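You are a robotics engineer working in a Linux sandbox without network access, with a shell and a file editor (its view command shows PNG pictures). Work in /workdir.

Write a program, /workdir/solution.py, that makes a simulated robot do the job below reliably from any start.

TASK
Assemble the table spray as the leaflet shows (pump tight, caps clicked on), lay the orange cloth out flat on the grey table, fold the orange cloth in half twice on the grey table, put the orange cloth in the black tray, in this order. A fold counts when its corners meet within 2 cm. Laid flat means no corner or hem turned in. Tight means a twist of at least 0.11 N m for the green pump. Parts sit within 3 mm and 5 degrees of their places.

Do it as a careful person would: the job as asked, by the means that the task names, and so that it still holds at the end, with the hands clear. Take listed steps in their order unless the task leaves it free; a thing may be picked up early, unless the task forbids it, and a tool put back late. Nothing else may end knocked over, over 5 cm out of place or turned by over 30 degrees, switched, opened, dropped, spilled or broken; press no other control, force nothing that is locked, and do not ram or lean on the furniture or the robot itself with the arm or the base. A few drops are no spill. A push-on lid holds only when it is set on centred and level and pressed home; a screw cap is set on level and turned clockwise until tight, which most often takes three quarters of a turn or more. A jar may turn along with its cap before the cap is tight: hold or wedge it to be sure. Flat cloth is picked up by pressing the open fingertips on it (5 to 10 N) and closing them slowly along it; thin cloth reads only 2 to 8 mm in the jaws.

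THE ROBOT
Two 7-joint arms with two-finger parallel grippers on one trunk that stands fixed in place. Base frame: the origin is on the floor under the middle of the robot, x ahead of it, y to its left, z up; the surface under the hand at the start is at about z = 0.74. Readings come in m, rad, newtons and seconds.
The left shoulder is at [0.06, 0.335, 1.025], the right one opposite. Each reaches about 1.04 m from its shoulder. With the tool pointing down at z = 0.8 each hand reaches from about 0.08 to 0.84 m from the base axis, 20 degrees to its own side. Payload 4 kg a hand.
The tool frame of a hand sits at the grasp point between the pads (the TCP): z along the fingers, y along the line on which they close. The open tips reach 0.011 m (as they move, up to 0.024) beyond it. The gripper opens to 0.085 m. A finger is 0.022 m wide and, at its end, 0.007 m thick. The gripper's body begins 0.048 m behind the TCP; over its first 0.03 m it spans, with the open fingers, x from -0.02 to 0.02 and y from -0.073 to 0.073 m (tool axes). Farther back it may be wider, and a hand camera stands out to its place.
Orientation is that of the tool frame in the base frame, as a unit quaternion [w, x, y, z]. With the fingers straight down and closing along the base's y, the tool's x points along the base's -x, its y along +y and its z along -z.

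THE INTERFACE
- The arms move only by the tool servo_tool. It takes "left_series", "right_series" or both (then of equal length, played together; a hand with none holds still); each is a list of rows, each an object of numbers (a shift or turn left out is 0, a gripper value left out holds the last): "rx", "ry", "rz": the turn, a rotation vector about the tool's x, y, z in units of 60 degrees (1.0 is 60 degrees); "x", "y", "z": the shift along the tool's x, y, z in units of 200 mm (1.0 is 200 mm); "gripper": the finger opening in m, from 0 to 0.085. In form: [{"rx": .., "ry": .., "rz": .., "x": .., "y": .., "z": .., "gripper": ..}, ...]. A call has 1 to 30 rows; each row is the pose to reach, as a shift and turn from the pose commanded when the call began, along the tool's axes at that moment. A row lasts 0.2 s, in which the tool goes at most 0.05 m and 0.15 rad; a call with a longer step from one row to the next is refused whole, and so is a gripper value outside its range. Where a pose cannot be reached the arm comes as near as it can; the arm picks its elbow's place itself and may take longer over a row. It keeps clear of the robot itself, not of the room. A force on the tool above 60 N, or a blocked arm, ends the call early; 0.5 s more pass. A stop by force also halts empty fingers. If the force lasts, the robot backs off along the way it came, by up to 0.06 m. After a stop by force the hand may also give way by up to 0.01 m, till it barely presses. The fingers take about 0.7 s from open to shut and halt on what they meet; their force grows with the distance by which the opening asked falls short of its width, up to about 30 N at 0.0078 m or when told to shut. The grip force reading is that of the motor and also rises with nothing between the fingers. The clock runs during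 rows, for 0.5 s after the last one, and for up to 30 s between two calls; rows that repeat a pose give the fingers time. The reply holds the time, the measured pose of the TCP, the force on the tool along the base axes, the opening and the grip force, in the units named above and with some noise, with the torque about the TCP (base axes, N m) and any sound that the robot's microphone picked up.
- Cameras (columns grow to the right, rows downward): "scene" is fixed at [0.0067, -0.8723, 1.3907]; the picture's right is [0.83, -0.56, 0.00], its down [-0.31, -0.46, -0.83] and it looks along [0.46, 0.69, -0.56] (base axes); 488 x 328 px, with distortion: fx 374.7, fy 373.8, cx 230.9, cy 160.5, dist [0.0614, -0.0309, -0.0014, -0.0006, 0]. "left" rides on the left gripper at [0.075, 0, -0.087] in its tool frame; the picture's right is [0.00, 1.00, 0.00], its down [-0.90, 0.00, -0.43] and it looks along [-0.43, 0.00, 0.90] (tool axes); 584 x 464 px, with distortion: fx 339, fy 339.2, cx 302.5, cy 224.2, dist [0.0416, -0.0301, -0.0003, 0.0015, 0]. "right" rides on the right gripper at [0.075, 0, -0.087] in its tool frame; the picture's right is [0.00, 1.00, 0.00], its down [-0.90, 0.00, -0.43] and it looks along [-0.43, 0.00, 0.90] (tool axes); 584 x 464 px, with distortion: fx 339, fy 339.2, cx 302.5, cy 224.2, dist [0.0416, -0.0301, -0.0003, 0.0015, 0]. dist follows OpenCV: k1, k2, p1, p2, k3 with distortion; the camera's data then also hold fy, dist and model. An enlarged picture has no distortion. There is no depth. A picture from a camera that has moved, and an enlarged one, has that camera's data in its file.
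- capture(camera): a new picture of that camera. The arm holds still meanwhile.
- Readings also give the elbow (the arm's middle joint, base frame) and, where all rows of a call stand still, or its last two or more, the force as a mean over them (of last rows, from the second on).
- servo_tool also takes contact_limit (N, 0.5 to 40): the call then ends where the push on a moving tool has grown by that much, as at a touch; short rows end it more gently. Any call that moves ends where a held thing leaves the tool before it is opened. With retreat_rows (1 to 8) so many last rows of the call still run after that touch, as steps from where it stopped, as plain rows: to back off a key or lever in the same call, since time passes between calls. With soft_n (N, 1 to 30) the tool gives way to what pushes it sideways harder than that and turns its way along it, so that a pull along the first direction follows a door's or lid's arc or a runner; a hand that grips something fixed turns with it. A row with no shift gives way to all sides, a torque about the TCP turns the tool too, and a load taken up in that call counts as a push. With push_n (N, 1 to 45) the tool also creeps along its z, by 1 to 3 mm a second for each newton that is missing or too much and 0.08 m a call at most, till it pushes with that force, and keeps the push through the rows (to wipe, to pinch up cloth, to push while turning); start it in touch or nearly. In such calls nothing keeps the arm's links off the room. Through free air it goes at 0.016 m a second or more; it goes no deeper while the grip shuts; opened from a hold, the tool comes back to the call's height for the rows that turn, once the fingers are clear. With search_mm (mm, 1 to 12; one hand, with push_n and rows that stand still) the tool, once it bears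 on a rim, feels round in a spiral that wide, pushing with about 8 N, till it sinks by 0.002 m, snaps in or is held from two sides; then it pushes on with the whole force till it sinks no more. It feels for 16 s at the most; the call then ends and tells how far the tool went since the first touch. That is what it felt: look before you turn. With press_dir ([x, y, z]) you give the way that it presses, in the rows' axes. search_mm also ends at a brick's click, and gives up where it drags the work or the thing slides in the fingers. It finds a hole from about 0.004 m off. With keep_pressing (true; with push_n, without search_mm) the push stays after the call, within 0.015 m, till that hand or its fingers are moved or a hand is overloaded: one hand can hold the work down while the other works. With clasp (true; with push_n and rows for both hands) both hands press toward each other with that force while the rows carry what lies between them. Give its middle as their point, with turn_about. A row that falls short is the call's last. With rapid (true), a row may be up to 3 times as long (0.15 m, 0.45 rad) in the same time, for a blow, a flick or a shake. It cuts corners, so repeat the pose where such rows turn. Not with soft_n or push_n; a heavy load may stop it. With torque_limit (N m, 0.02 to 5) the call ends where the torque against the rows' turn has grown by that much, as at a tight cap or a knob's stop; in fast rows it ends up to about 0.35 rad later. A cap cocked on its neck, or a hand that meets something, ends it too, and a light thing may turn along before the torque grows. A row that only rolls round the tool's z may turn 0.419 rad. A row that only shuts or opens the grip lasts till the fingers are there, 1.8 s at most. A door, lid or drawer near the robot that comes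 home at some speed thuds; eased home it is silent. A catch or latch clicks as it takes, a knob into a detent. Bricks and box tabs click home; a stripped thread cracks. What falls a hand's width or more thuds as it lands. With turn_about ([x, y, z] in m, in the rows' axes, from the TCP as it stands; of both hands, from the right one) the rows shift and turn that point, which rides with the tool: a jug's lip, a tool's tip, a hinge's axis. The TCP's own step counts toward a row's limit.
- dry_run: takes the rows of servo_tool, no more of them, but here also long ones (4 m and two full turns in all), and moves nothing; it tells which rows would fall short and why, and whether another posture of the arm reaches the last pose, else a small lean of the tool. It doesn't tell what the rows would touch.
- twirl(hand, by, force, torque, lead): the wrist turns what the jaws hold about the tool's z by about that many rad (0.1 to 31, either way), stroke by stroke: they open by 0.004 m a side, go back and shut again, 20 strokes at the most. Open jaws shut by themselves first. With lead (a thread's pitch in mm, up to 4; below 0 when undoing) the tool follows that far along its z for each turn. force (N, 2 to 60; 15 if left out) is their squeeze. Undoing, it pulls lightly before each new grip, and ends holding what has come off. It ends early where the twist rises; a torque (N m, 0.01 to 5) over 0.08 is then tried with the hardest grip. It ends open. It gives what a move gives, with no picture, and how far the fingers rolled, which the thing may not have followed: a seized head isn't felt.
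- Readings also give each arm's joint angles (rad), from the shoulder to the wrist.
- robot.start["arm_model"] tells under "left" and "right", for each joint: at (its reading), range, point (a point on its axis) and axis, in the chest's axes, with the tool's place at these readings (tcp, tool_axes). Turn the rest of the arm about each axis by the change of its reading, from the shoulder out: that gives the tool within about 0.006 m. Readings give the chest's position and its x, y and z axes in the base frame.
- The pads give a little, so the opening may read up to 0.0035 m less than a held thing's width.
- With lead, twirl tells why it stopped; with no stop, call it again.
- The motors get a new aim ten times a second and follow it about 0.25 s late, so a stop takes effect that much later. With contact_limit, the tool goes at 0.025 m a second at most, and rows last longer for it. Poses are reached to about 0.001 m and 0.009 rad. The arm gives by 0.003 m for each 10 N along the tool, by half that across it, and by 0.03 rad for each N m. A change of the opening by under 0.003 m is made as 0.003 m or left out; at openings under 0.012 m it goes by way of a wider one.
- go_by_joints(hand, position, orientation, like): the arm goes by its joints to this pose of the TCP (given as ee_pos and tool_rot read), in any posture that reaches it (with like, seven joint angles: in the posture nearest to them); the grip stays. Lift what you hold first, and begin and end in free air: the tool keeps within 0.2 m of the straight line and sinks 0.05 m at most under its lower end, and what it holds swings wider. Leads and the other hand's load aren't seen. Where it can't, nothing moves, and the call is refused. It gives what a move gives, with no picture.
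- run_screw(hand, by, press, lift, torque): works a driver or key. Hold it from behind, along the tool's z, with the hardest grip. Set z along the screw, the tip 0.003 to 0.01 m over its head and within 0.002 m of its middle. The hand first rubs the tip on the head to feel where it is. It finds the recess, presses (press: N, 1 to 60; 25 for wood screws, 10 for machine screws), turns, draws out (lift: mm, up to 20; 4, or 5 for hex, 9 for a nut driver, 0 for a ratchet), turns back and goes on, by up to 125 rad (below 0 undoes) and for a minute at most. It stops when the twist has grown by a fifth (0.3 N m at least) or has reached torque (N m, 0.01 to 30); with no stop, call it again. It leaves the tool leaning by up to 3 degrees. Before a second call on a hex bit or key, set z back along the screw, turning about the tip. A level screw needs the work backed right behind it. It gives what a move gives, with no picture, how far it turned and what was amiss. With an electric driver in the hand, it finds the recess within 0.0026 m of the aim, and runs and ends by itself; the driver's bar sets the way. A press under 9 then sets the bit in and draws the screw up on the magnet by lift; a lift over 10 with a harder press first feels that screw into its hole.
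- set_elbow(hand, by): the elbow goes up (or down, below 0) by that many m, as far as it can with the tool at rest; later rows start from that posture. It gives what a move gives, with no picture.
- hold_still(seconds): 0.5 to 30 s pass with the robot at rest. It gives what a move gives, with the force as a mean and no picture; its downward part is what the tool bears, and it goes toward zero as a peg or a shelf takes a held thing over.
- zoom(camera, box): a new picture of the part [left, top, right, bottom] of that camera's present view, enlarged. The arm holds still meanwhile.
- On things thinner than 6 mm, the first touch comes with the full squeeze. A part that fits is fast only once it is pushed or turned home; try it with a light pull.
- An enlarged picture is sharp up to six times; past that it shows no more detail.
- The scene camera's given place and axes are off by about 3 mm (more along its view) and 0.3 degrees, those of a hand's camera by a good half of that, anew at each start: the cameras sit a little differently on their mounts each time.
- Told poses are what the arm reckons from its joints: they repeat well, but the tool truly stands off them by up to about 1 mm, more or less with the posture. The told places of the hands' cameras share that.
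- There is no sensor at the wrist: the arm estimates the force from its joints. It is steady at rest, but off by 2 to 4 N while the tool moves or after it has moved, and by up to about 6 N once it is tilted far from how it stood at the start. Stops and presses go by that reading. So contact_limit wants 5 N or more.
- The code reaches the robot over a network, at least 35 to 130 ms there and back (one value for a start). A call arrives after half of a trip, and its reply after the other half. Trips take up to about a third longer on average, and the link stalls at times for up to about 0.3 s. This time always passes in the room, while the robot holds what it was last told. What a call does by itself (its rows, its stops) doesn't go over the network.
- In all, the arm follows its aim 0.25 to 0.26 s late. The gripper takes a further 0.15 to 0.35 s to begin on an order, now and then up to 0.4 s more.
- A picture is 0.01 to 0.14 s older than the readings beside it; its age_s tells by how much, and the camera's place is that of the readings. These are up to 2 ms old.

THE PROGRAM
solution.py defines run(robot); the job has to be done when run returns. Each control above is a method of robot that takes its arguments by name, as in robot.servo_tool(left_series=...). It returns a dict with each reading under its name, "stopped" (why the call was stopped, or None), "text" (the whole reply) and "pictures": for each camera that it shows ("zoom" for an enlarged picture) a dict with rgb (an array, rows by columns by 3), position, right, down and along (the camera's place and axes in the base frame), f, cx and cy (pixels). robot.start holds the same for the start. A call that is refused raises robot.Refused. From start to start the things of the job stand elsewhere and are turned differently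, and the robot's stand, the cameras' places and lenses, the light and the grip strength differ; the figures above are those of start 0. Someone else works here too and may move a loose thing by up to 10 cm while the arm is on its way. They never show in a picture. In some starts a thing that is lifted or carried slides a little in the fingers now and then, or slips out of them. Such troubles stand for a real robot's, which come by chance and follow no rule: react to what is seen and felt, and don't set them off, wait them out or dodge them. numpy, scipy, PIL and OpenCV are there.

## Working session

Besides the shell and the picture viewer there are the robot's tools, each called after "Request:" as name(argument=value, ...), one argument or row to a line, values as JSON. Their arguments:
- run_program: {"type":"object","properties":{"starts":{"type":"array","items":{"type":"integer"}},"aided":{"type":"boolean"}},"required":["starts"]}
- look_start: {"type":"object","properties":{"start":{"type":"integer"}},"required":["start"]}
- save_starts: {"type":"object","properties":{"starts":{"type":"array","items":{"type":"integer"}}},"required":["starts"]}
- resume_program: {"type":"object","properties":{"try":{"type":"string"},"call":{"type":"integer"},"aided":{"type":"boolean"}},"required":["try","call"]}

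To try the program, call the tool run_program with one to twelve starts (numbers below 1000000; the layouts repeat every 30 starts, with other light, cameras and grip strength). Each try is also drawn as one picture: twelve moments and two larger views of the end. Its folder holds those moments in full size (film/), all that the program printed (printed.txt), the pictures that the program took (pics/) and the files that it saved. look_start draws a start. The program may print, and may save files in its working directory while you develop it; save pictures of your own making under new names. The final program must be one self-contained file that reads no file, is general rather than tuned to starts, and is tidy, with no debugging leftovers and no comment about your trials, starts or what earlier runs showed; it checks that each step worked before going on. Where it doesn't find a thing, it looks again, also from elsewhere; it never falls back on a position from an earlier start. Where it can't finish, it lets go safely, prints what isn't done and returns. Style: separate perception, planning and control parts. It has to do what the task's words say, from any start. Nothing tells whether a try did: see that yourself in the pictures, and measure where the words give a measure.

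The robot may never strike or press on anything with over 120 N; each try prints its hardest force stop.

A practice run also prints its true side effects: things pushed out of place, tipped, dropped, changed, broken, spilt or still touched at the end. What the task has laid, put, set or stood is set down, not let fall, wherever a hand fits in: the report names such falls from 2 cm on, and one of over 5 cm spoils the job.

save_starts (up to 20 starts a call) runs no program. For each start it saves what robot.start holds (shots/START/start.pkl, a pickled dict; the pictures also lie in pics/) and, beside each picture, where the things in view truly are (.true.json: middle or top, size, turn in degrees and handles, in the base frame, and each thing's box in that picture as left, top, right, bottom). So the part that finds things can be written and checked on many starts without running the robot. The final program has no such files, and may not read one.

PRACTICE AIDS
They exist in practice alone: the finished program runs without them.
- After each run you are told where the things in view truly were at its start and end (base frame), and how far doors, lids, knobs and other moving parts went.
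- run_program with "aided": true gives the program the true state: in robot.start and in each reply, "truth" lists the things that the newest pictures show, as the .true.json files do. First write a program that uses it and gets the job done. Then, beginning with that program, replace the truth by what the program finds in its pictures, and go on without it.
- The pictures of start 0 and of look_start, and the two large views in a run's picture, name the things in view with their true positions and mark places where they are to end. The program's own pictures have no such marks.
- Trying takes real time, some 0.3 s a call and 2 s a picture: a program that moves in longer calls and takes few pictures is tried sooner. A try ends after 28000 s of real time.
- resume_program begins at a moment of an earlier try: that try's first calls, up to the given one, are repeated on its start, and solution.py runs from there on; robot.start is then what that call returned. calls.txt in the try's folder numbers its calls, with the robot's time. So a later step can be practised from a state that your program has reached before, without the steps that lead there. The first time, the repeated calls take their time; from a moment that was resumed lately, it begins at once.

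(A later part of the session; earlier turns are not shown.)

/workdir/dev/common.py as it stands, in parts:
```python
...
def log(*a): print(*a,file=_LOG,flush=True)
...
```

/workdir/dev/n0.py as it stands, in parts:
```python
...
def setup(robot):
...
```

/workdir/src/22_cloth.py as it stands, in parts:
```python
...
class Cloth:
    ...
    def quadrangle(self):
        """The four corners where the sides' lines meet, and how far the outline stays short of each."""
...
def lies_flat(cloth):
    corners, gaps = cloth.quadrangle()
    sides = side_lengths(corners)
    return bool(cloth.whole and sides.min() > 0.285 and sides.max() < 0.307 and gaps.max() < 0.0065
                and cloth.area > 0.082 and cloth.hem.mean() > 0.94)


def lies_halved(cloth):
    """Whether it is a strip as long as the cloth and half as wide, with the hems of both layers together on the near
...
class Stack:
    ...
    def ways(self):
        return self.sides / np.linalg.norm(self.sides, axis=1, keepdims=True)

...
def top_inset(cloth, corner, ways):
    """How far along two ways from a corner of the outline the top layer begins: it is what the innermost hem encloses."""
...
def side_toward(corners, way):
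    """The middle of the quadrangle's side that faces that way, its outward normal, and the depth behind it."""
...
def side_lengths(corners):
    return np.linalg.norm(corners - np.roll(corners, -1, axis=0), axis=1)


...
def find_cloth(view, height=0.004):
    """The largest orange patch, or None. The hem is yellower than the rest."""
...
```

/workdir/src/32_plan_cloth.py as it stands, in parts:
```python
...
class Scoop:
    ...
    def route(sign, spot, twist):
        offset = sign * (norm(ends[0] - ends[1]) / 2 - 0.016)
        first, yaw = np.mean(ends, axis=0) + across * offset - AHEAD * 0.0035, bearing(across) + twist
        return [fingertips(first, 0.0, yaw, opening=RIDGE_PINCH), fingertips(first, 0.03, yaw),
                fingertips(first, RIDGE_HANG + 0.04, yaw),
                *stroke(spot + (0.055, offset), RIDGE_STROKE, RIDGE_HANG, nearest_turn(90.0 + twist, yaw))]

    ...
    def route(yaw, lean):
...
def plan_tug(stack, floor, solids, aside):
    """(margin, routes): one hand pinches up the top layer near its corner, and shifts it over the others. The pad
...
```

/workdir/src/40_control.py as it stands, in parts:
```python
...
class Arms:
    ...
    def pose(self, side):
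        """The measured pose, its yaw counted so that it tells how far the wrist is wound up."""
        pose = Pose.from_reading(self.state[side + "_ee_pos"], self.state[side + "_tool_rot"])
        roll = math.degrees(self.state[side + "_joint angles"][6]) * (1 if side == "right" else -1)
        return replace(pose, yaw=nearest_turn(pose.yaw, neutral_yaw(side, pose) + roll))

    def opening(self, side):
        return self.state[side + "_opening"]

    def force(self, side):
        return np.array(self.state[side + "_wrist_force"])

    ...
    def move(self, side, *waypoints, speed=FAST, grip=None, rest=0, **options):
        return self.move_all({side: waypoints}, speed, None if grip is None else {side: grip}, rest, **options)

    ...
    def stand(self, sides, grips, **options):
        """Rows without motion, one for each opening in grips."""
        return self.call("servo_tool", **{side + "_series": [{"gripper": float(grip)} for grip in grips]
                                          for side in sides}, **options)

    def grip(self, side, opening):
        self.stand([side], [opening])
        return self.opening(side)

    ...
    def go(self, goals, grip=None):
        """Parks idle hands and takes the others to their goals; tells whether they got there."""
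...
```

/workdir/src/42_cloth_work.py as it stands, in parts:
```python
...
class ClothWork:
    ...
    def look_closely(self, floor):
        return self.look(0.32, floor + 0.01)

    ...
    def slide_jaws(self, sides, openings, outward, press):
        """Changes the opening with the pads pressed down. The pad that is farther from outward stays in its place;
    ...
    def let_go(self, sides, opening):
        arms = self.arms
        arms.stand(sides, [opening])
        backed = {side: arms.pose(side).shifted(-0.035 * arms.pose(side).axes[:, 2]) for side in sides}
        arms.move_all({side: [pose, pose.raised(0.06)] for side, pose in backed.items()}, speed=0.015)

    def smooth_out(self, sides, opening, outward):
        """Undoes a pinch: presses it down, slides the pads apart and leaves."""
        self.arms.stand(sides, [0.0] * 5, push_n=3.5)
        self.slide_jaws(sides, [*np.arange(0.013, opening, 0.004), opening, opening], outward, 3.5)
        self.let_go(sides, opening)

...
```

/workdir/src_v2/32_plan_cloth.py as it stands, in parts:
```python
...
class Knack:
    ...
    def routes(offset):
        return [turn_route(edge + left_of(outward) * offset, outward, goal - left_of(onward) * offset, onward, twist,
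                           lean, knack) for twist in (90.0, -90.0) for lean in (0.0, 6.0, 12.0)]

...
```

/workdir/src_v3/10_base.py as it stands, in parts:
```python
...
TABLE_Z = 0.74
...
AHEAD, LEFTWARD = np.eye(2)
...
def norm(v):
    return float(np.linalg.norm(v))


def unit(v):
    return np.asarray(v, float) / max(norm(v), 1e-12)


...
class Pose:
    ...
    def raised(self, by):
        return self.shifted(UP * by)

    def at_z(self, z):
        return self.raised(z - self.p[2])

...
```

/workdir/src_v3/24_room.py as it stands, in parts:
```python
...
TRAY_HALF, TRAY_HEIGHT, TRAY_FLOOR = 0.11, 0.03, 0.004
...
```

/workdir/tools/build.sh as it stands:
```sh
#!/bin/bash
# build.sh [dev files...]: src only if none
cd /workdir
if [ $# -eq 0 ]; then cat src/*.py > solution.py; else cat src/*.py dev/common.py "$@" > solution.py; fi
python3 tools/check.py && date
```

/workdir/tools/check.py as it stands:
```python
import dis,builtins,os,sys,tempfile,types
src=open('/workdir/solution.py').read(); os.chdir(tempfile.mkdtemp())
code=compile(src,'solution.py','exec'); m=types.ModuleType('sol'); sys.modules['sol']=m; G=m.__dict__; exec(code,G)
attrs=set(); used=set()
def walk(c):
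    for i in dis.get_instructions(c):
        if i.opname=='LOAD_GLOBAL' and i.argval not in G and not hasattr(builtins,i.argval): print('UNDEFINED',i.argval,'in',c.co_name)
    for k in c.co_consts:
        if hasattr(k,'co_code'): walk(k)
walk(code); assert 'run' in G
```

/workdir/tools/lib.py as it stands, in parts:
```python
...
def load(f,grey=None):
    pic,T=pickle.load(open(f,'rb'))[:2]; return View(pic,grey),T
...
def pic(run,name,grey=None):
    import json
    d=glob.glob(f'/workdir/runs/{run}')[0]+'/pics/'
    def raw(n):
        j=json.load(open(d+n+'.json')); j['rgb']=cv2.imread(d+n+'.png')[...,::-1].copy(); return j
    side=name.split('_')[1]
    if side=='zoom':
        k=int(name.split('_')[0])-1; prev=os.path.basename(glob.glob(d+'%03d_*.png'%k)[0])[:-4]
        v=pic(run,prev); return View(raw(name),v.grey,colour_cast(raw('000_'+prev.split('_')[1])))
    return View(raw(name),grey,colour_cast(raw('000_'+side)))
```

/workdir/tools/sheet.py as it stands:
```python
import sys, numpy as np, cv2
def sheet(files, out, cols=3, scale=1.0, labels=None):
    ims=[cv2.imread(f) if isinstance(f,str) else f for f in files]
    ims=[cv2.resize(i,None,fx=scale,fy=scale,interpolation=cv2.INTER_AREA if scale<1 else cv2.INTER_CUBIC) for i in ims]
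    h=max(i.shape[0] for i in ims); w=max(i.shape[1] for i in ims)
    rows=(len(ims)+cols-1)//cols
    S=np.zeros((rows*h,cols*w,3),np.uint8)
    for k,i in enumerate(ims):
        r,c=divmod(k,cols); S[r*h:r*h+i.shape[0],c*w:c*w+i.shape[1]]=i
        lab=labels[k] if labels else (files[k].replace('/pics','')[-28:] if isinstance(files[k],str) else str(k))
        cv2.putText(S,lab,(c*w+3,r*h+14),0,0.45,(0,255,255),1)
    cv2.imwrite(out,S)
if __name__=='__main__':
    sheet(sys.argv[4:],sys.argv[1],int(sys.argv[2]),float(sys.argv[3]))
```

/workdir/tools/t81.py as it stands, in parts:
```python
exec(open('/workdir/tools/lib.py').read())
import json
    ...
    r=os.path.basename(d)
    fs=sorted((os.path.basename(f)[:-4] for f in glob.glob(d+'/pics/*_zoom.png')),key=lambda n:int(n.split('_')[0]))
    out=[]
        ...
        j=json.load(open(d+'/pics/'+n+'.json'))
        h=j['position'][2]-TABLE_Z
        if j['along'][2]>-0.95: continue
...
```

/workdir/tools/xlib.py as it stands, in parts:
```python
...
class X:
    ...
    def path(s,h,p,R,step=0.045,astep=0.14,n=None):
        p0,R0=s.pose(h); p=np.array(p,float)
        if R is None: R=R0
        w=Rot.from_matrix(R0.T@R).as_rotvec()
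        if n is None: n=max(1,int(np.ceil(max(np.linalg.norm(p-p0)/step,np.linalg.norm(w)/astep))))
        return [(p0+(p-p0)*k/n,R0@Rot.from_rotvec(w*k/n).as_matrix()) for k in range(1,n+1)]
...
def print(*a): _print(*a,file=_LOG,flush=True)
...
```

Request:
resume_program(
  try="076_start205",
  call=303,
  aided=true,
)

```text
start 205: the program ran to its end; ended at 858 s after 53 calls; force stops 0; side effects: none; picture: runs/079_start205/film.png
truly, at the start (base frame, m): white mister bottle middle [0.474, 0.353, 0.803], turned 29.0 degrees; yellow neck ring middle [0.69, 0.329, 0.744], turned 149.0 degrees; green pump middle [0.717, 0.233, 0.809], turned -118.0 degrees; spray button middle [0.625, 0.137, 0.748], turned -24.0 degrees; blue cover middle [0.604, 0.271, 0.756], turned -128.0 degrees; orange cloth middle [0.607, 0.002, 0.758], its own corners [[0.703, 0.045, 0.753], [0.68, -0.048, 0.743], [0.635, -0.035, 0.763], [0.457, 0.042, 0.751]], 31% lying open; grey table top [0.73, 0.04, 0.74], turned -90.0 degrees; cloth tray top [0.618, -0.324, 0.744], turned -97.0 degrees; black tray middle [0.618, -0.324, 0.755], turned -97.0 degrees
truly, at the end (base frame, m): white mister bottle middle [0.476, 0.353, 0.803], turned 29.0 degrees; yellow neck ring middle [0.476, 0.353, 0.847], turned 75.0 degrees; green pump middle [0.476, 0.353, 0.829], turned -132.0 degrees; blue cover middle [0.476, 0.353, 0.888], turned -139.0 degrees; orange cloth middle [0.618, -0.293, 0.751], its own corners [[0.558, -0.215, 0.756], [0.568, -0.212, 0.752], [0.571, -0.211, 0.75], [0.569, -0.211, 0.748]], 25% lying open; grey table top [0.73, 0.04, 0.74], turned -90.0 degrees; cloth tray top [0.618, -0.324, 0.744], turned -97.0 degrees; black tray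 middle [0.618, -0.324, 0.755], turned -97.0 degrees
```

```bash
cd /workdir; grep -E "RESULT|STACK|FAILED|Error" runs/07[89]*/log.txt | cut -c6-8,27-
```

```text
078STACK st short [16, 2] hid [9, 18]  est 24 true 19 3d 20 [[1,8],[3,11],[6,5],[17,1]] z [9,10,14,16]
078RESULT rub 3.0 slip [-11, 5] z 5 f -1.0 3.7
078STACK st short [15, 2] hid [8, 17]  est 23 true 17 3d 19 [[0,8],[4,10],[4,6],[15,1]] z [9,10,14,17]
078RESULT rub 4.0 slip [-11, 5] z 6 f -0.3 4.0
078STACK st short [14, 3] hid [8, 17]  est 22 true 16 3d 19 [[0,8],[4,10],[2,6],[15,1]] z [9,10,14,18]
078RESULT rub 5.0 slip [-10, 4] z 6 f 0.6 4.6
078STACK st short [13, 3] hid [5, 18]  est 22 true 15 3d 17 [[1,7],[3,10],[2,6],[14,0]] z [9,11,14,18]
078RESULT rub 6.0 slip [-10, 5] z 5 f 0.1 5.2
078STACK st short [12, 3] hid [0, 17]  est 21 true 11 3d 22 [[7,7],[6,10],[14,3],[7,8]] z [8,10,26,30]
079STACK st short [16, 2] hid [9, 18]  est 24 true 19 3d 20 [[1,8],[3,11],[6,5],[17,1]] z [9,10,14,16]
079RESULT tug 2.5 0.024 jaws 0.0072 slip [-11, 5]
079STACK st short [15, 3] hid [1, 16]  est 22 true 17 3d 19 [[1,8],[4,10],[14,6],[17,1]] z [9,11,13,17]
079RESULT tug 2.5 0.024 jaws 0.0068 slip [-13, 5]
079STACK st short [13, 5] hid [0, 14]  est 19 true 14 3d 17 [[0,7],[4,9],[11,6],[13,2]] z [9,11,13,18]
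079RESULT tug 2.5 0.024 jaws 0.0061 slip [-11, 2]
079STACK st short [12, 6] hid [0, 25]  est 28 true 14 3d 17 [[2,13],[4,15],[11,11],[13,4]] z [9,11,13,18]
079RESULT tug 2.5 0.024 jaws 0.0072 slip [-10, 2]
079STACK st short [9, 5] hid [0, 27]  est 29 true 14 3d 15 [[2,13],[2,15],[3,13],[8,3]] z [8,10,12,16]
```

```bash
cd /workdir; cat > tools/t83.py <<'E'
import glob,re,json,sys,numpy as np
np.set_printoptions(precision=1,suppress=True,linewidth=200)
rows=[]
for f in sorted(sum((glob.glob('runs/%s*/log.txt'%p) for p in sys.argv[1:]),[])):
    cur=None;st=''
    for l in open(f):
        if l.startswith('STAGE'):
            st=l.split()[1]
            if st=='f2': cur=dict(run=f[5:17],f2=[],st=[]); rows.append(cur)
        m=re.match(r'STACK (f2|st) short (\[.*?\]) hid (\[.*?\]) .*est (\d+) true (\d+) 3d \d+ (\S+) z',l)
        if m and cur is not None: cur[m.group(1)].append((json.loads(m.group(2)),json.loads(m.group(3)),int(m.group(4)),int(m.group(5)),np.array(json.loads(m.group(6)))))
for r in rows:
    if not r['f2']: continue
    a=r['f2'][0]; b=r['f2'][-1]
    s=r['run'][-3:]+' f2 %2d/%2d %-16s %-16s tugs%d'%(a[2],a[3],a[4][:,0].tolist(),a[4][:,1].tolist(),len(r['f2'])-1)
    if r['st']: c=r['st'][0]; s+=' %-16s| st %2d/%2d %-16s %-16s sh%s hid%s'%(b[4][:,0].tolist(),c[2],c[3],c[4][:,0].tolist(),c[4][:,1].tolist(),c[0],c[1])
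    print(s.replace(', ',','))
for name,X in (('f2',[r['f2'][0][4] for r in rows if r['f2']]),('st',[r['st'][0][4] for r in rows if r['st']])):
    X=np.array(X); print(name,len(X),'along',np.median(X[:,:,0]-X[:,:1,0],0),'across',np.median(X[:,:,1]-X[:,:1,1],0),'sd',(X-X[:,:1]).std(0).T.ravel())
E
python tools/t83.py 054 063 066
```

```text
152 f2 33/32 [4,6,1,33]    [4,0,1,0]     tugs3 [6,6,1,8]    | st 12/10 [3,8,2,12]    [4,1,2,4]     sh[12,2] hid[6,3]
152 f2 14/20 [8,12,2,16]   [1,2,15,2]    tugs4
152 f2  9/14 [3,6,-2,11]   [-1,-1,0,4]   tugs0 [3,6,-2,11]  | st 12/13 [1,3,0,13]    [-1,0,2,4]    sh[11,4] hid[5,5]
154 f2 19/22 [15,-1,19,18] [4,7,-2,4]    tugs4 [11,14,-2,13]| st 15/18 [4,14,-2,13]  [9,5,12,5]    sh[15,1] hid[11,2]
157 f2  4/18 [-2,12,14,3]  [11,0,4,2]    tugs0 [-2,12,14,3] | st  8/16 [-3,10,11,3]  [10,1,5,2]    sh[6,3] hid[7,-2]
158 f2 13/16 [1,6,-4,11]   [2,1,6,0]     tugs2 [-1,4,-4,3]  | st 11/10 [-3,0,-1,7]   [0,-2,2,0]    sh[11,2] hid[-7,-4]
158 f2 15/15 [4,5,-4,11]   [0,-2,4,7]    tugs2 [5,5,-3,10]  | st 13/16 [-3,0,-3,10]  [8,5,7,-1]    sh[11,1] hid[-4,7]
158 f2 13/17 [8,-2,9,1]    [13,0,3,2]    tugs4 [8,-3,14,2]  | st 26/32 [-5,-4,25,10] [7,5,-5,2]    sh[25,-2] hid[11,6]
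159 f2 10/10 [4,3,2,10]    [2,-1,-1,4]   tugs0 [4,3,2,10]   | st 10/12 [-2,-4,-2,8]  [1,1,1,1]     sh[10,0] hid[-6,-8]
159 f2 14/13 [8,8,-1,12]   [2,-1,7,8]    tugs1 [3,3,-3,3]   | st 16/21 [-1,18,8,17]  [8,3,3,3]     sh[16,2] hid[0,-1]
159 f2 17/20 [6,-1,14,18]  [7,7,1,3]     tugs2 [7,13,0,6]   | st 10/15 [1,14,0,10]   [6,2,6,2]     sh[10,1] hid[-2,-4]
161 f2 17/27 [5,-2,16,21]  [5,20,1,6]    tugs4 [2,16,-3,17] | st 25/31 [4,22,0,25]   [6,-1,20,2]   sh[20,1] hid[16,15]
161 f2 17/20 [0,5,16,0]    [7,4,1,12]    tugs3 [-4,0,1,7]   | st 14/15 [-1,6,13,2]   [3,1,-1,5]    sh[13,0] hid[1,4]
163 f2 11/16 [-1,-3,1,10]  [0,13,11,3]   tugs4 [-1,-3,-1,13]| st 25/25 [-2,0,6,18]   [7,20,12,2]   sh[19,3] hid[9,16]
166 f2 18/19 [0,-1,8,17]   [11,9,4,3]    tugs1 [-1,-1,8,9]  | st 15/18 [0,4,8,17]    [5,4,0,0]     sh[15,0] hid[2,-4]
168 f2 14/10 [12,11,8,2]   [4,1,8,1]     tugs2 [10,10,-1,4] | st 20/15 [7,11,2,16]   [10,7,6,1]    sh[15,1] hid[10,14]
168 f2 24/23 [9,11,1,17]   [11,-1,-2,15] tugs3 [8,10,0,5]   | st 15/19 [4,11,2,14]   [15,3,1,-1]   sh[13,1] hid[8,8]
171 f2 23/24 [16,20,0,21]  [2,-2,10,4]   tugs1 [16,18,0,13] | st 28/23 [19,21,2,16]  [-1,-5,7,2]   sh[14,3] hid[28,3]
171 f2 21/23 [8,11,1,22]   [2,8,10,2]    tugs2 [7,10,0,10]  | st 12/14 [1,9,1,13]    [-3,4,6,0]    sh[12,2] hid[4,-1]
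173 f2 10/14 [-1,-2,-1,9]  [1,-3,2,6]    tugs0 [-1,-2,-1,9] | st 15/17 [1,0,1,16]    [1,-2,4,4]    sh[14,5] hid[6,-5]
173 f2 11/ 9 [12,10,7,3]   [0,-3,5,0]    tugs0 [12,10,7,3]  | st 13/10 [3,2,11,3]    [-1,-2,4,0]   sh[12,4] hid[7,1]
179 f2 18/19 [16,19,1,18]  [1,5,7,0]     tugs3 [17,0,19,13] | st 13/17 [11,18,14,1]  [3,9,4,11]    sh[13,1] hid[10,0]
179 f2 19/16 [13,12,16,2]  [4,-2,7,-1]   tugs4
179 f2 24/19 [17,17,3,21]  [-1,5,9,4]    tugs4 [7,7,1,8]    | st 19/20 [1,17,6,18]   [11,12,13,3]  sh[16,2] hid[1,11]
150 f2 11/19 [14,12,-1,3]  [8,3,-2,2]    tugs0
150 f2 11/11 [6,4,3,10]    [8,2,-2,6]    tugs0 [6,4,3,10]   | st 12/12 [-1,0,1,11]   [4,2,-1,2]    sh[10,3] hid[0,6]
155 f2 32/24 [18,20,2,26]  [5,0,4,6]     tugs0
155 f2 24/24 [15,21,-2,21] [2,1,9,1]     tugs0
155 f2  9/13 [12,9,3,7]    [0,10,-1,4]   tugs0 [12,9,3,7]   | st 11/12 [3,3,3,13]    [2,11,3,5]    sh[11,2] hid[7,0]
156 f2 13/18 [16,17,10,1]  [12,3,0,11]   tugs0
156 f2  5/14 [14,10,1,5]   [1,12,6,2]    tugs0
156 f2  5/13 [13,10,0,4]   [3,7,5,2]     tugs0 [13,10,0,4]  | st 13/16 [11,-6,7,0]   [6,6,0,3]     sh[10,-1] hid[0,8]
160 f2 22/24 [5,8,-3,16]   [6,-1,5,20]   tugs4
160 f2 19/25 [6,0,11,24]   [10,11,7,5]   tugs3 [5,-4,9,12]  | st 18/19 [2,0,14,17]   [10,13,9,5]   sh[15,2] hid[9,10]
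162 f2  6/12 [2,2,-3,8]    [4,4,5,1]     tugs0 [2,2,-3,8]   | st  9/11 [-1,-1,-3,7]  [3,3,5,0]     sh[7,1] hid[0,6]
164 f2  9/10 [3,3,-2,8]    [2,1,1,4]     tugs0 [3,3,-2,8]   | st  9/10 [-1,-2,-4,6]  [0,0,0,2]     sh[9,2] hid[3,0]
165 f2 14/14 [12,10,0,13]  [4,2,0,4]     tugs4 [13,12,0,13] | st 14/13 [2,8,-1,13]   [2,0,-1,1]    sh[14,3] hid[3,0]
167 f2 16/16 [6,0,11,16]   [2,0,0,0]     tugs2 [1,-3,10,4]  | st 12/14 [3,1,15,12]   [2,0,2,0]     sh[12,2] hid[4,0]
169 f2 23/18 [15,16,5,19]  [1,3,13,3]    tugs0
169 f2 21/25 [22,9,1,24]   [-1,9,6,-1]   tugs0
169 f2 15/31 [7,11,-1,13]  [32,1,2,8]    tugs1 [10,12,1,12] | st 16/30 [8,15,4,17]   [32,5,9,5]    sh[15,3] hid[10,7]
170 f2 12/29 [-1,-1,1,11]  [31,5,4,4]    tugs3 [-1,-2,-1,3] | st 25/35 [2,10,3,14]   [34,5,9,3]    sh[15,0] hid[9,20]
170 f2 20/22 [21,19,1,12]  [10,-2,1,6]   tugs4
170 f2 23/25 [4,6,-1,24]   [4,1,1,4]     tugs3 [2,5,-2,10]  | st 13/15 [0,3,-1,14]   [4,1,2,3]     sh[12,3] hid[3,5]
170 f2  9/ 8 [4,4,0,7]     [5,0,-1,2]    tugs0 [4,4,0,7]    | st 16/18 [2,-1,3,15]   [3,8,1,-1]    sh[15,-1] hid[5,7]
f2 45 along [ 0.  0. -5.  5.] across [ 0. -2. -1.  0.] sd [0.  5.  8.7 9.2 0.  8.4 8.8 6.9]
st 34 along [ 0.  3.  0. 10.] across [ 0.  -2.  -0.5 -3. ] sd [0.  6.8 8.  7.1 0.  7.9 7.7 7.8]
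```

```bash
cd /workdir; cat > dev/n2.py <<'E'
def run(robot):
  try:
    arms,W=setup(robot); floor=TRAY_FLOOR
    CTX.update(stage='st'); W.look_closely(floor)
    def tug(opening,aside):
        stack=W.stack; m,routes=plan_tug(stack,floor,W.solids,np.array(aside)); (side,route),=routes.items()
        arms.go({side:route[0].raised(0.05)},opening); arms.move(side,route[0].raised(0.012),speed=0.012); f0=arms.force(side)[2]; arms.stand([side],[opening]*7,push_n=6.0)
        z=arms.pose(side).p[2]; log('RESULT contact',round((z-route[0].p[2]+0.003)*1000,1),'f',f0,arms.force(side)[2])
        for h in (0.004,0.003,0.002,0.001,0.0):
            p=route[0].at_z(z+h); arms.move(side,p.raised(0.003),p,grip=opening,speed=0.003,rest=2); f=arms.force(side)[2]; zz=arms.pose(side).p[2]-z
            arms.stand([side],[*np.arange(opening,0.012,-0.004)[1:],0.,0.,0.,0.])
            log('RESULT  up',h,round(zz*1000,1),'f',f,'jaws',arms.opening(side))
            if arms.opening(side)>0.0007: break
            arms.move(side,p.raised(0.008),speed=0.004); arms.grip(side,opening)
        if arms.opening(side)<0.0055: arms.move(side,*route[1:],speed=0.005); W.smooth_out([side],opening,-stack.ways[0])
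        else: W.slide_jaws([side],np.linspace(0.013,opening,8),(0.,0.),4.0); W.let_go([side],opening)
    for o,a in ((0.03,(0,0)),(0.03,(0.015,0.01)),(0.04,(0.005,0))):
        if W.stack is None: break
        tug(o,a); W.look_closely(floor)
  except Exception: log('FAILED',traceback.format_exc())
E
tools/build.sh dev/n0.py dev/n2.py
```

```text
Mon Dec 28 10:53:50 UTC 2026
```

Request:
resume_program(
  try="076_start205",
  call=303,
  aided=true,
)

```text
start 205: the program ran to its end; ended at 833 s after 38 calls; force stops 0; side effects: none; picture: runs/080_start205/film.png
truly, at the start (base frame, m): white mister bottle middle [0.474, 0.353, 0.803], turned 29.0 degrees; yellow neck ring middle [0.69, 0.329, 0.744], turned 149.0 degrees; green pump middle [0.717, 0.233, 0.809], turned -118.0 degrees; spray button middle [0.625, 0.137, 0.748], turned -24.0 degrees; blue cover middle [0.604, 0.271, 0.756], turned -128.0 degrees; orange cloth middle [0.607, 0.002, 0.758], its own corners [[0.703, 0.045, 0.753], [0.68, -0.048, 0.743], [0.635, -0.035, 0.763], [0.457, 0.042, 0.751]], 31% lying open; grey table top [0.73, 0.04, 0.74], turned -90.0 degrees; cloth tray top [0.618, -0.324, 0.744], turned -97.0 degrees; black tray middle [0.618, -0.324, 0.755], turned -97.0 degrees
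truly, at the end (base frame, m): white mister bottle middle [0.476, 0.353, 0.803], turned 29.0 degrees; yellow neck ring middle [0.476, 0.353, 0.847], turned 75.0 degrees; green pump middle [0.476, 0.353, 0.829], turned -132.0 degrees; blue cover middle [0.476, 0.353, 0.888], turned -139.0 degrees; orange cloth middle [0.611, -0.315, 0.751], its own corners [[0.54, -0.252, 0.756], [0.549, -0.239, 0.754], [0.552, -0.244, 0.749], [0.552, -0.235, 0.749]], 26% lying open; grey table top [0.73, 0.04, 0.74], turned -90.0 degrees; cloth tray top [0.618, -0.324, 0.744], turned -97.0 degrees; black tray middle [0.618, -0.324, 0.755], turned -97.0 degrees
```

```bash
cd /workdir; grep -h -E "RESULT|STACK|FAILED|Error" runs/080*/log.txt
```

```text
STACK st short [16, 3] hid [9, 18]  est 24 true 19 3d 20 [[1,8],[4,10],[6,5],[18,0]] z [9,10,14,16]
RESULT contact 5.5 f -0.9 6.3
RESULT  up 0.004 1.5 f 0.1 jaws 0.0065
STACK st short [20, 2] hid [11, 18]  est 27 true 23 3d 24 [[1,10],[5,11],[8,6],[22,1]] z [9,10,14,16]
RESULT contact 5.5 f -1.1 5.8
RESULT  up 0.004 1.2 f 1.5 jaws 0.0065
STACK st short [13, 3] hid [5, 18]  est 23 true 16 3d 19 [[0,9],[4,11],[1,7],[14,0]] z [9,10,14,18]
RESULT contact 4.9 f -0.6 6.0
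RESULT  up 0.004 1.3 f 1.2 jaws 0.0101
STACK st short [17, 1] hid [0, 18]  est 24 true 21 3d 22 [[0,10],[9,11],[5,7],[19,0]] z [9,9,14,16]
```

```bash
cd /workdir; sed -i 's/for h in (0.004,0.003,0.002,0.001,0.0):/arms.move(side,arms.pose(side).raised(0.012),speed=0.006)\n        for h in (0.0055,0.0045,0.0035,0.0025,0.0015):/; s/(0.04,(0.005,0))/(0.03,(0,0))/' dev/n2.py; tools/build.sh dev/n0.py dev/n2.py
```

```text
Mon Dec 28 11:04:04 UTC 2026
```

Request:
resume_program(
  try="076_start205",
  call=303,
  aided=true,
)

```text
start 205: the program ran to its end; ended at 813 s after 33 calls; force stops 0; side effects: none; picture: runs/081_start205/film.png
truly, at the start (base frame, m): white mister bottle middle [0.474, 0.353, 0.803], turned 29.0 degrees; yellow neck ring middle [0.69, 0.329, 0.744], turned 149.0 degrees; green pump middle [0.717, 0.233, 0.809], turned -118.0 degrees; spray button middle [0.625, 0.137, 0.748], turned -24.0 degrees; blue cover middle [0.604, 0.271, 0.756], turned -128.0 degrees; orange cloth middle [0.607, 0.002, 0.758], its own corners [[0.703, 0.045, 0.753], [0.68, -0.048, 0.743], [0.635, -0.035, 0.763], [0.457, 0.042, 0.751]], 31% lying open; grey table top [0.73, 0.04, 0.74], turned -90.0 degrees; cloth tray top [0.618, -0.324, 0.744], turned -97.0 degrees; black tray middle [0.618, -0.324, 0.755], turned -97.0 degrees
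truly, at the end (base frame, m): white mister bottle middle [0.476, 0.353, 0.803], turned 29.0 degrees; yellow neck ring middle [0.476, 0.353, 0.847], turned 75.0 degrees; green pump middle [0.476, 0.353, 0.829], turned -132.0 degrees; blue cover middle [0.476, 0.353, 0.888], turned -139.0 degrees; orange cloth middle [0.617, -0.292, 0.751], its own corners [[0.55, -0.224, 0.757], [0.559, -0.221, 0.753], [0.566, -0.212, 0.751], [0.563, -0.21, 0.748]], 26% lying open; grey table top [0.73, 0.04, 0.74], turned -90.0 degrees; cloth tray top [0.618, -0.324, 0.744], turned -97.0 degrees; black tray middle [0.618, -0.324, 0.755], turned -97.0 degrees
```

```bash
cd /workdir; grep -h -E "RESULT|STACK|FAILED|Error" runs/081*/log.txt
```

```text
STACK st short [16, 2] hid [9, 18]  est 24 true 19 3d 20 [[1,8],[3,11],[6,5],[17,1]] z [9,10,14,16]
RESULT contact 5.6 f -0.7 5.6
RESULT  up 0.0055 4.9 f -1.3 jaws 0.0043
STACK st short [12, 3] hid [0, 13]  est 18 true 15 3d 16 [[0,6],[4,10],[14,4],[12,2]] z [9,11,13,17]
RESULT contact 7.1 f 0.0 5.6
RESULT  up 0.0055 4.9 f -0.3 jaws 0.0022
STACK None 20
```

```bash
cd /workdir && cat > tools/t84.py <<'E'
exec(open('/workdir/tools/lib.py').read())
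import json
for R in sys.argv[1:]:
  for d in sorted(glob.glob('/workdir/runs/'+R)):
    r=os.path.basename(d)
    fs=sorted((os.path.basename(f)[:-4] for f in glob.glob(d+'/pics/*_zoom.png')),key=lambda n:int(n.split('_')[0]))
    out=[]; last=None
    for n in fs:
        j=json.load(open(d+'/pics/'+n+'.json')); h=j['position'][2]-TABLE_Z
        if j['along'][2]>-0.95 or h<0.4: continue
        c=find_cloth(pic(r,n),0.004 if h>0.46 else 0.005)
        if c is None or not c.whole: continue
        if last is not None and 0.03<c.area<0.06:
            co=c.quadrangle()[0]; s=np.sort(side_lengths(co)); e,o,depth=side_toward(co,-AHEAD)
            near=sorted(co,key=lambda q:-(q-e)@o)[:2]; near=sorted(near,key=lambda q:-q[1])
            ins=[top_inset(c,q,np.array([-o,unit(e-q)])) for q in near]
            out.append('%s%s w%d L%s R%s'%(n[:-5],'' if lies_halved(c) else '!',depth*1000,*[np.round(i*1000).astype(int).tolist() for i in ins]))
        last=c if lies_flat(c) else None
    print(r[-3:],' | '.join(out).replace(', ',','))
E
python tools/t84.py '076_*'; grep -h -B0 "^F1" runs/06[36]*/log.txt | awk '{printf "%s:%s ", substr($2,1,1),$4}'; python - <<'E'
import json,glob,numpy as np
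print()
for f in sorted(glob.glob('/workdir/runs/06[36]*/data.jsonl')):
    o=[]
    for l in open(f):
        j=json.loads(l)
        if j['tag']=='seenf1':
            C=np.array(j['C']); C=C[np.argsort(C[:,1])]; q=np.array(j['quad']); w=np.sort(np.linalg.norm(q-np.roll(q,1,0),axis=1))[:2].mean()
            d=[(p[np.argmax(p[:,2])]-p[np.argmin(p[:,2])])[0] for p in (C[:2],C[2:])]
            o.append('%d,%d(w%d)'%(d[0]*1000,d[1]*1000,w*1000))
    print(f[-14:-11],' '.join(o))
E
```

```text
202 230 w147 L[0,0] R[0,2]
T:5 : T:16 : T:5 : T:9 : F:20 : F:23 : T:8 : T:5 : T:3 : T:16 : T:4 : T:2 : T:10 : F:266 : T:16 : T:9 : T:13 : F:10 : F:18 : T:12 : T:4 : T:12 : T:6 : F:23 : T:12 : T:3 : T:8 : T:8 : T:5 : F:21 : T:9 : T:5 : T:6 : T:3 : T:9 : T:9 : T:7 : T:11 : T:4 : T:7 : T:39 : T:5 : T:6 : T:5 : T:6 : T:12 : T:16 : T:30 : T:51 : T:13 : T:4 : T:6 
152 -3,-5(w149) 16,1(w148) -5,0(w148)
154 7,-4(w146)
157 8,20(w149) 10,21(w147) 8,4(w146)
158 2,-1(w145) -3,-1(w137) -2,-11(w145)
159 -4,-2(w149) -2,-2(w143) 0,-7(w148)
161 263,-36(w138) -3,0(w148) -6,-3(w147)
163 6,13(w145) 10,-9(w146)
166 3,18(w146) 7,-6(w144)
168 0,-3(w147) -1,0(w147)
171 3,0(w143) 22,6(w144) 10,6(w143)
173 -3,-3(w141) 0,-3(w147)
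179 0,5(w144) 5,5(w142) 19,-21(w153) 9,7(w145)
150 -5,-3(w148) -5,-5(w148)
151 
153 
155 -2,-3(w139) 6,-2(w147) -3,9(w147)
156 -7,-7(w146) 5,11(w146) 3,-3(w145)
160 1,-7(w143) -35,-4(w141)
162 5,1(w146)
164 -6,-1(w148)
165 -5,-2(w149)
167 0,-2(w149)
169 11,1(w147) 0,0(w148) 0,-30(w146)
170 -49,-27(w147) 10,-13(w144) -3,-3(w148) -1,-6(w138)Traceback (most recent call last):
  File "/workdir/tools/t84.py", line 11, in <module>
    c=find_cloth(pic(r,n),0.004 if h>0.46 else 0.005)
                 ~~~^^^^^
  File "<string>", line 23, in pic
IndexError: list index out of range
```

```bash
cd /workdir && python - <<'E'
s=open('tools/lib.py').read()
s=s.replace("k=int(name.split('_')[0])-1; prev=os.path.basename(glob.glob(d+'%03d_*.png'%k)[0])[:-4]","k=int(name.split('_')[0])-1; prev=os.path.basename((glob.glob(d+'%03d_*.png'%k)+glob.glob(d+'%03d_*.png'%(k-1))+glob.glob(d+'%03d_*.png'%(k-2)))[0])[:-4]")
open('tools/lib.py','w').write(s)
E
python tools/t84.py '076_*'
```

```text
202 230 w147 L[0,0] R[0,2]
204 249 w149 L[-1,6] R[16,1] | 383 w144 L[6,-1] R[1,3]
205 297 w143 L[2,1] R[2,0] | 463 w146 L[0,2] R[-1,5]
206 253 w142 L[-2,3] R[5,0] | 524 w143 L[1,2] R[4,3]
207 321 w147 L[-2,2] R[-1,1] | 470 w137 L[0,-1] R[-1,3] | 548 w142 L[-2,-1] R[-1,-1] | 747 w139 L[-1,0] R[0,5] | 1078 w142 L[0,0] R[0,2] | 1259! w137 L[-1,1] R[-1,3] | 1339 w144 L[6,1] R[-4,-12] | 1523 w144 L[0,0] R[-2,0] | 1638 w148 L[-1,2] R[0,-2]
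208 227 w148 L[1,1] R[0,-1] | 404 w147 L[-1,3] R[6,2] | 553 w142 L[1,0] R[0,1] | 807! w148 L[7,1] R[10,2] | 866 w141 L[-1,0] R[0,1]
223 389! w151 L[17,1] R[7,3] | 599! w148 L[11,2] R[8,7] | 719! w142 L[16,-1] R[1,11] | 852! w147 L[10,2] R[15,2] | 925! w146 L[16,0] R[13,1] | 1029! w147 L[10,1] R[10,3] | 1133 w146 L[3,1] R[8,1]
237 275 w146 L[-1,-1] R[0,3] | 457 w139 L[-1,1] R[1,1]
240 
241 279! w148 L[5,5] R[18,1] | 339! w147 L[13,2] R[5,1] | 416 w147 L[9,1] R[6,-1] | 616 w146 L[4,3] R[10,1]
242 290 w149 L[0,8] R[11,4] | 624! w146 L[-1,5] R[1,2] | 690 w144 L[-2,0] R[-1,2] | 845 w146 L[-1,8] R[0,1] | 1046! w141 L[-1,7] R[3,0] | 1206 w148 L[5,2] R[1,4]
243 445 w146 L[5,0] R[3,1] | 639 w147 L[5,1] R[8,2] | 776! w133 L[1,0] R[1,3] | 876 w147 L[7,1] R[8,1] | 1126! w146 L[5,-1] R[8,1] | 1235 w147 L[3,0] R[1,2] | 1413! w132 L[8,7] R[-4,0] | 1474 w142 L[-1,4] R[0,2] | 1737 w140 L[-1,0] R[1,1]
```

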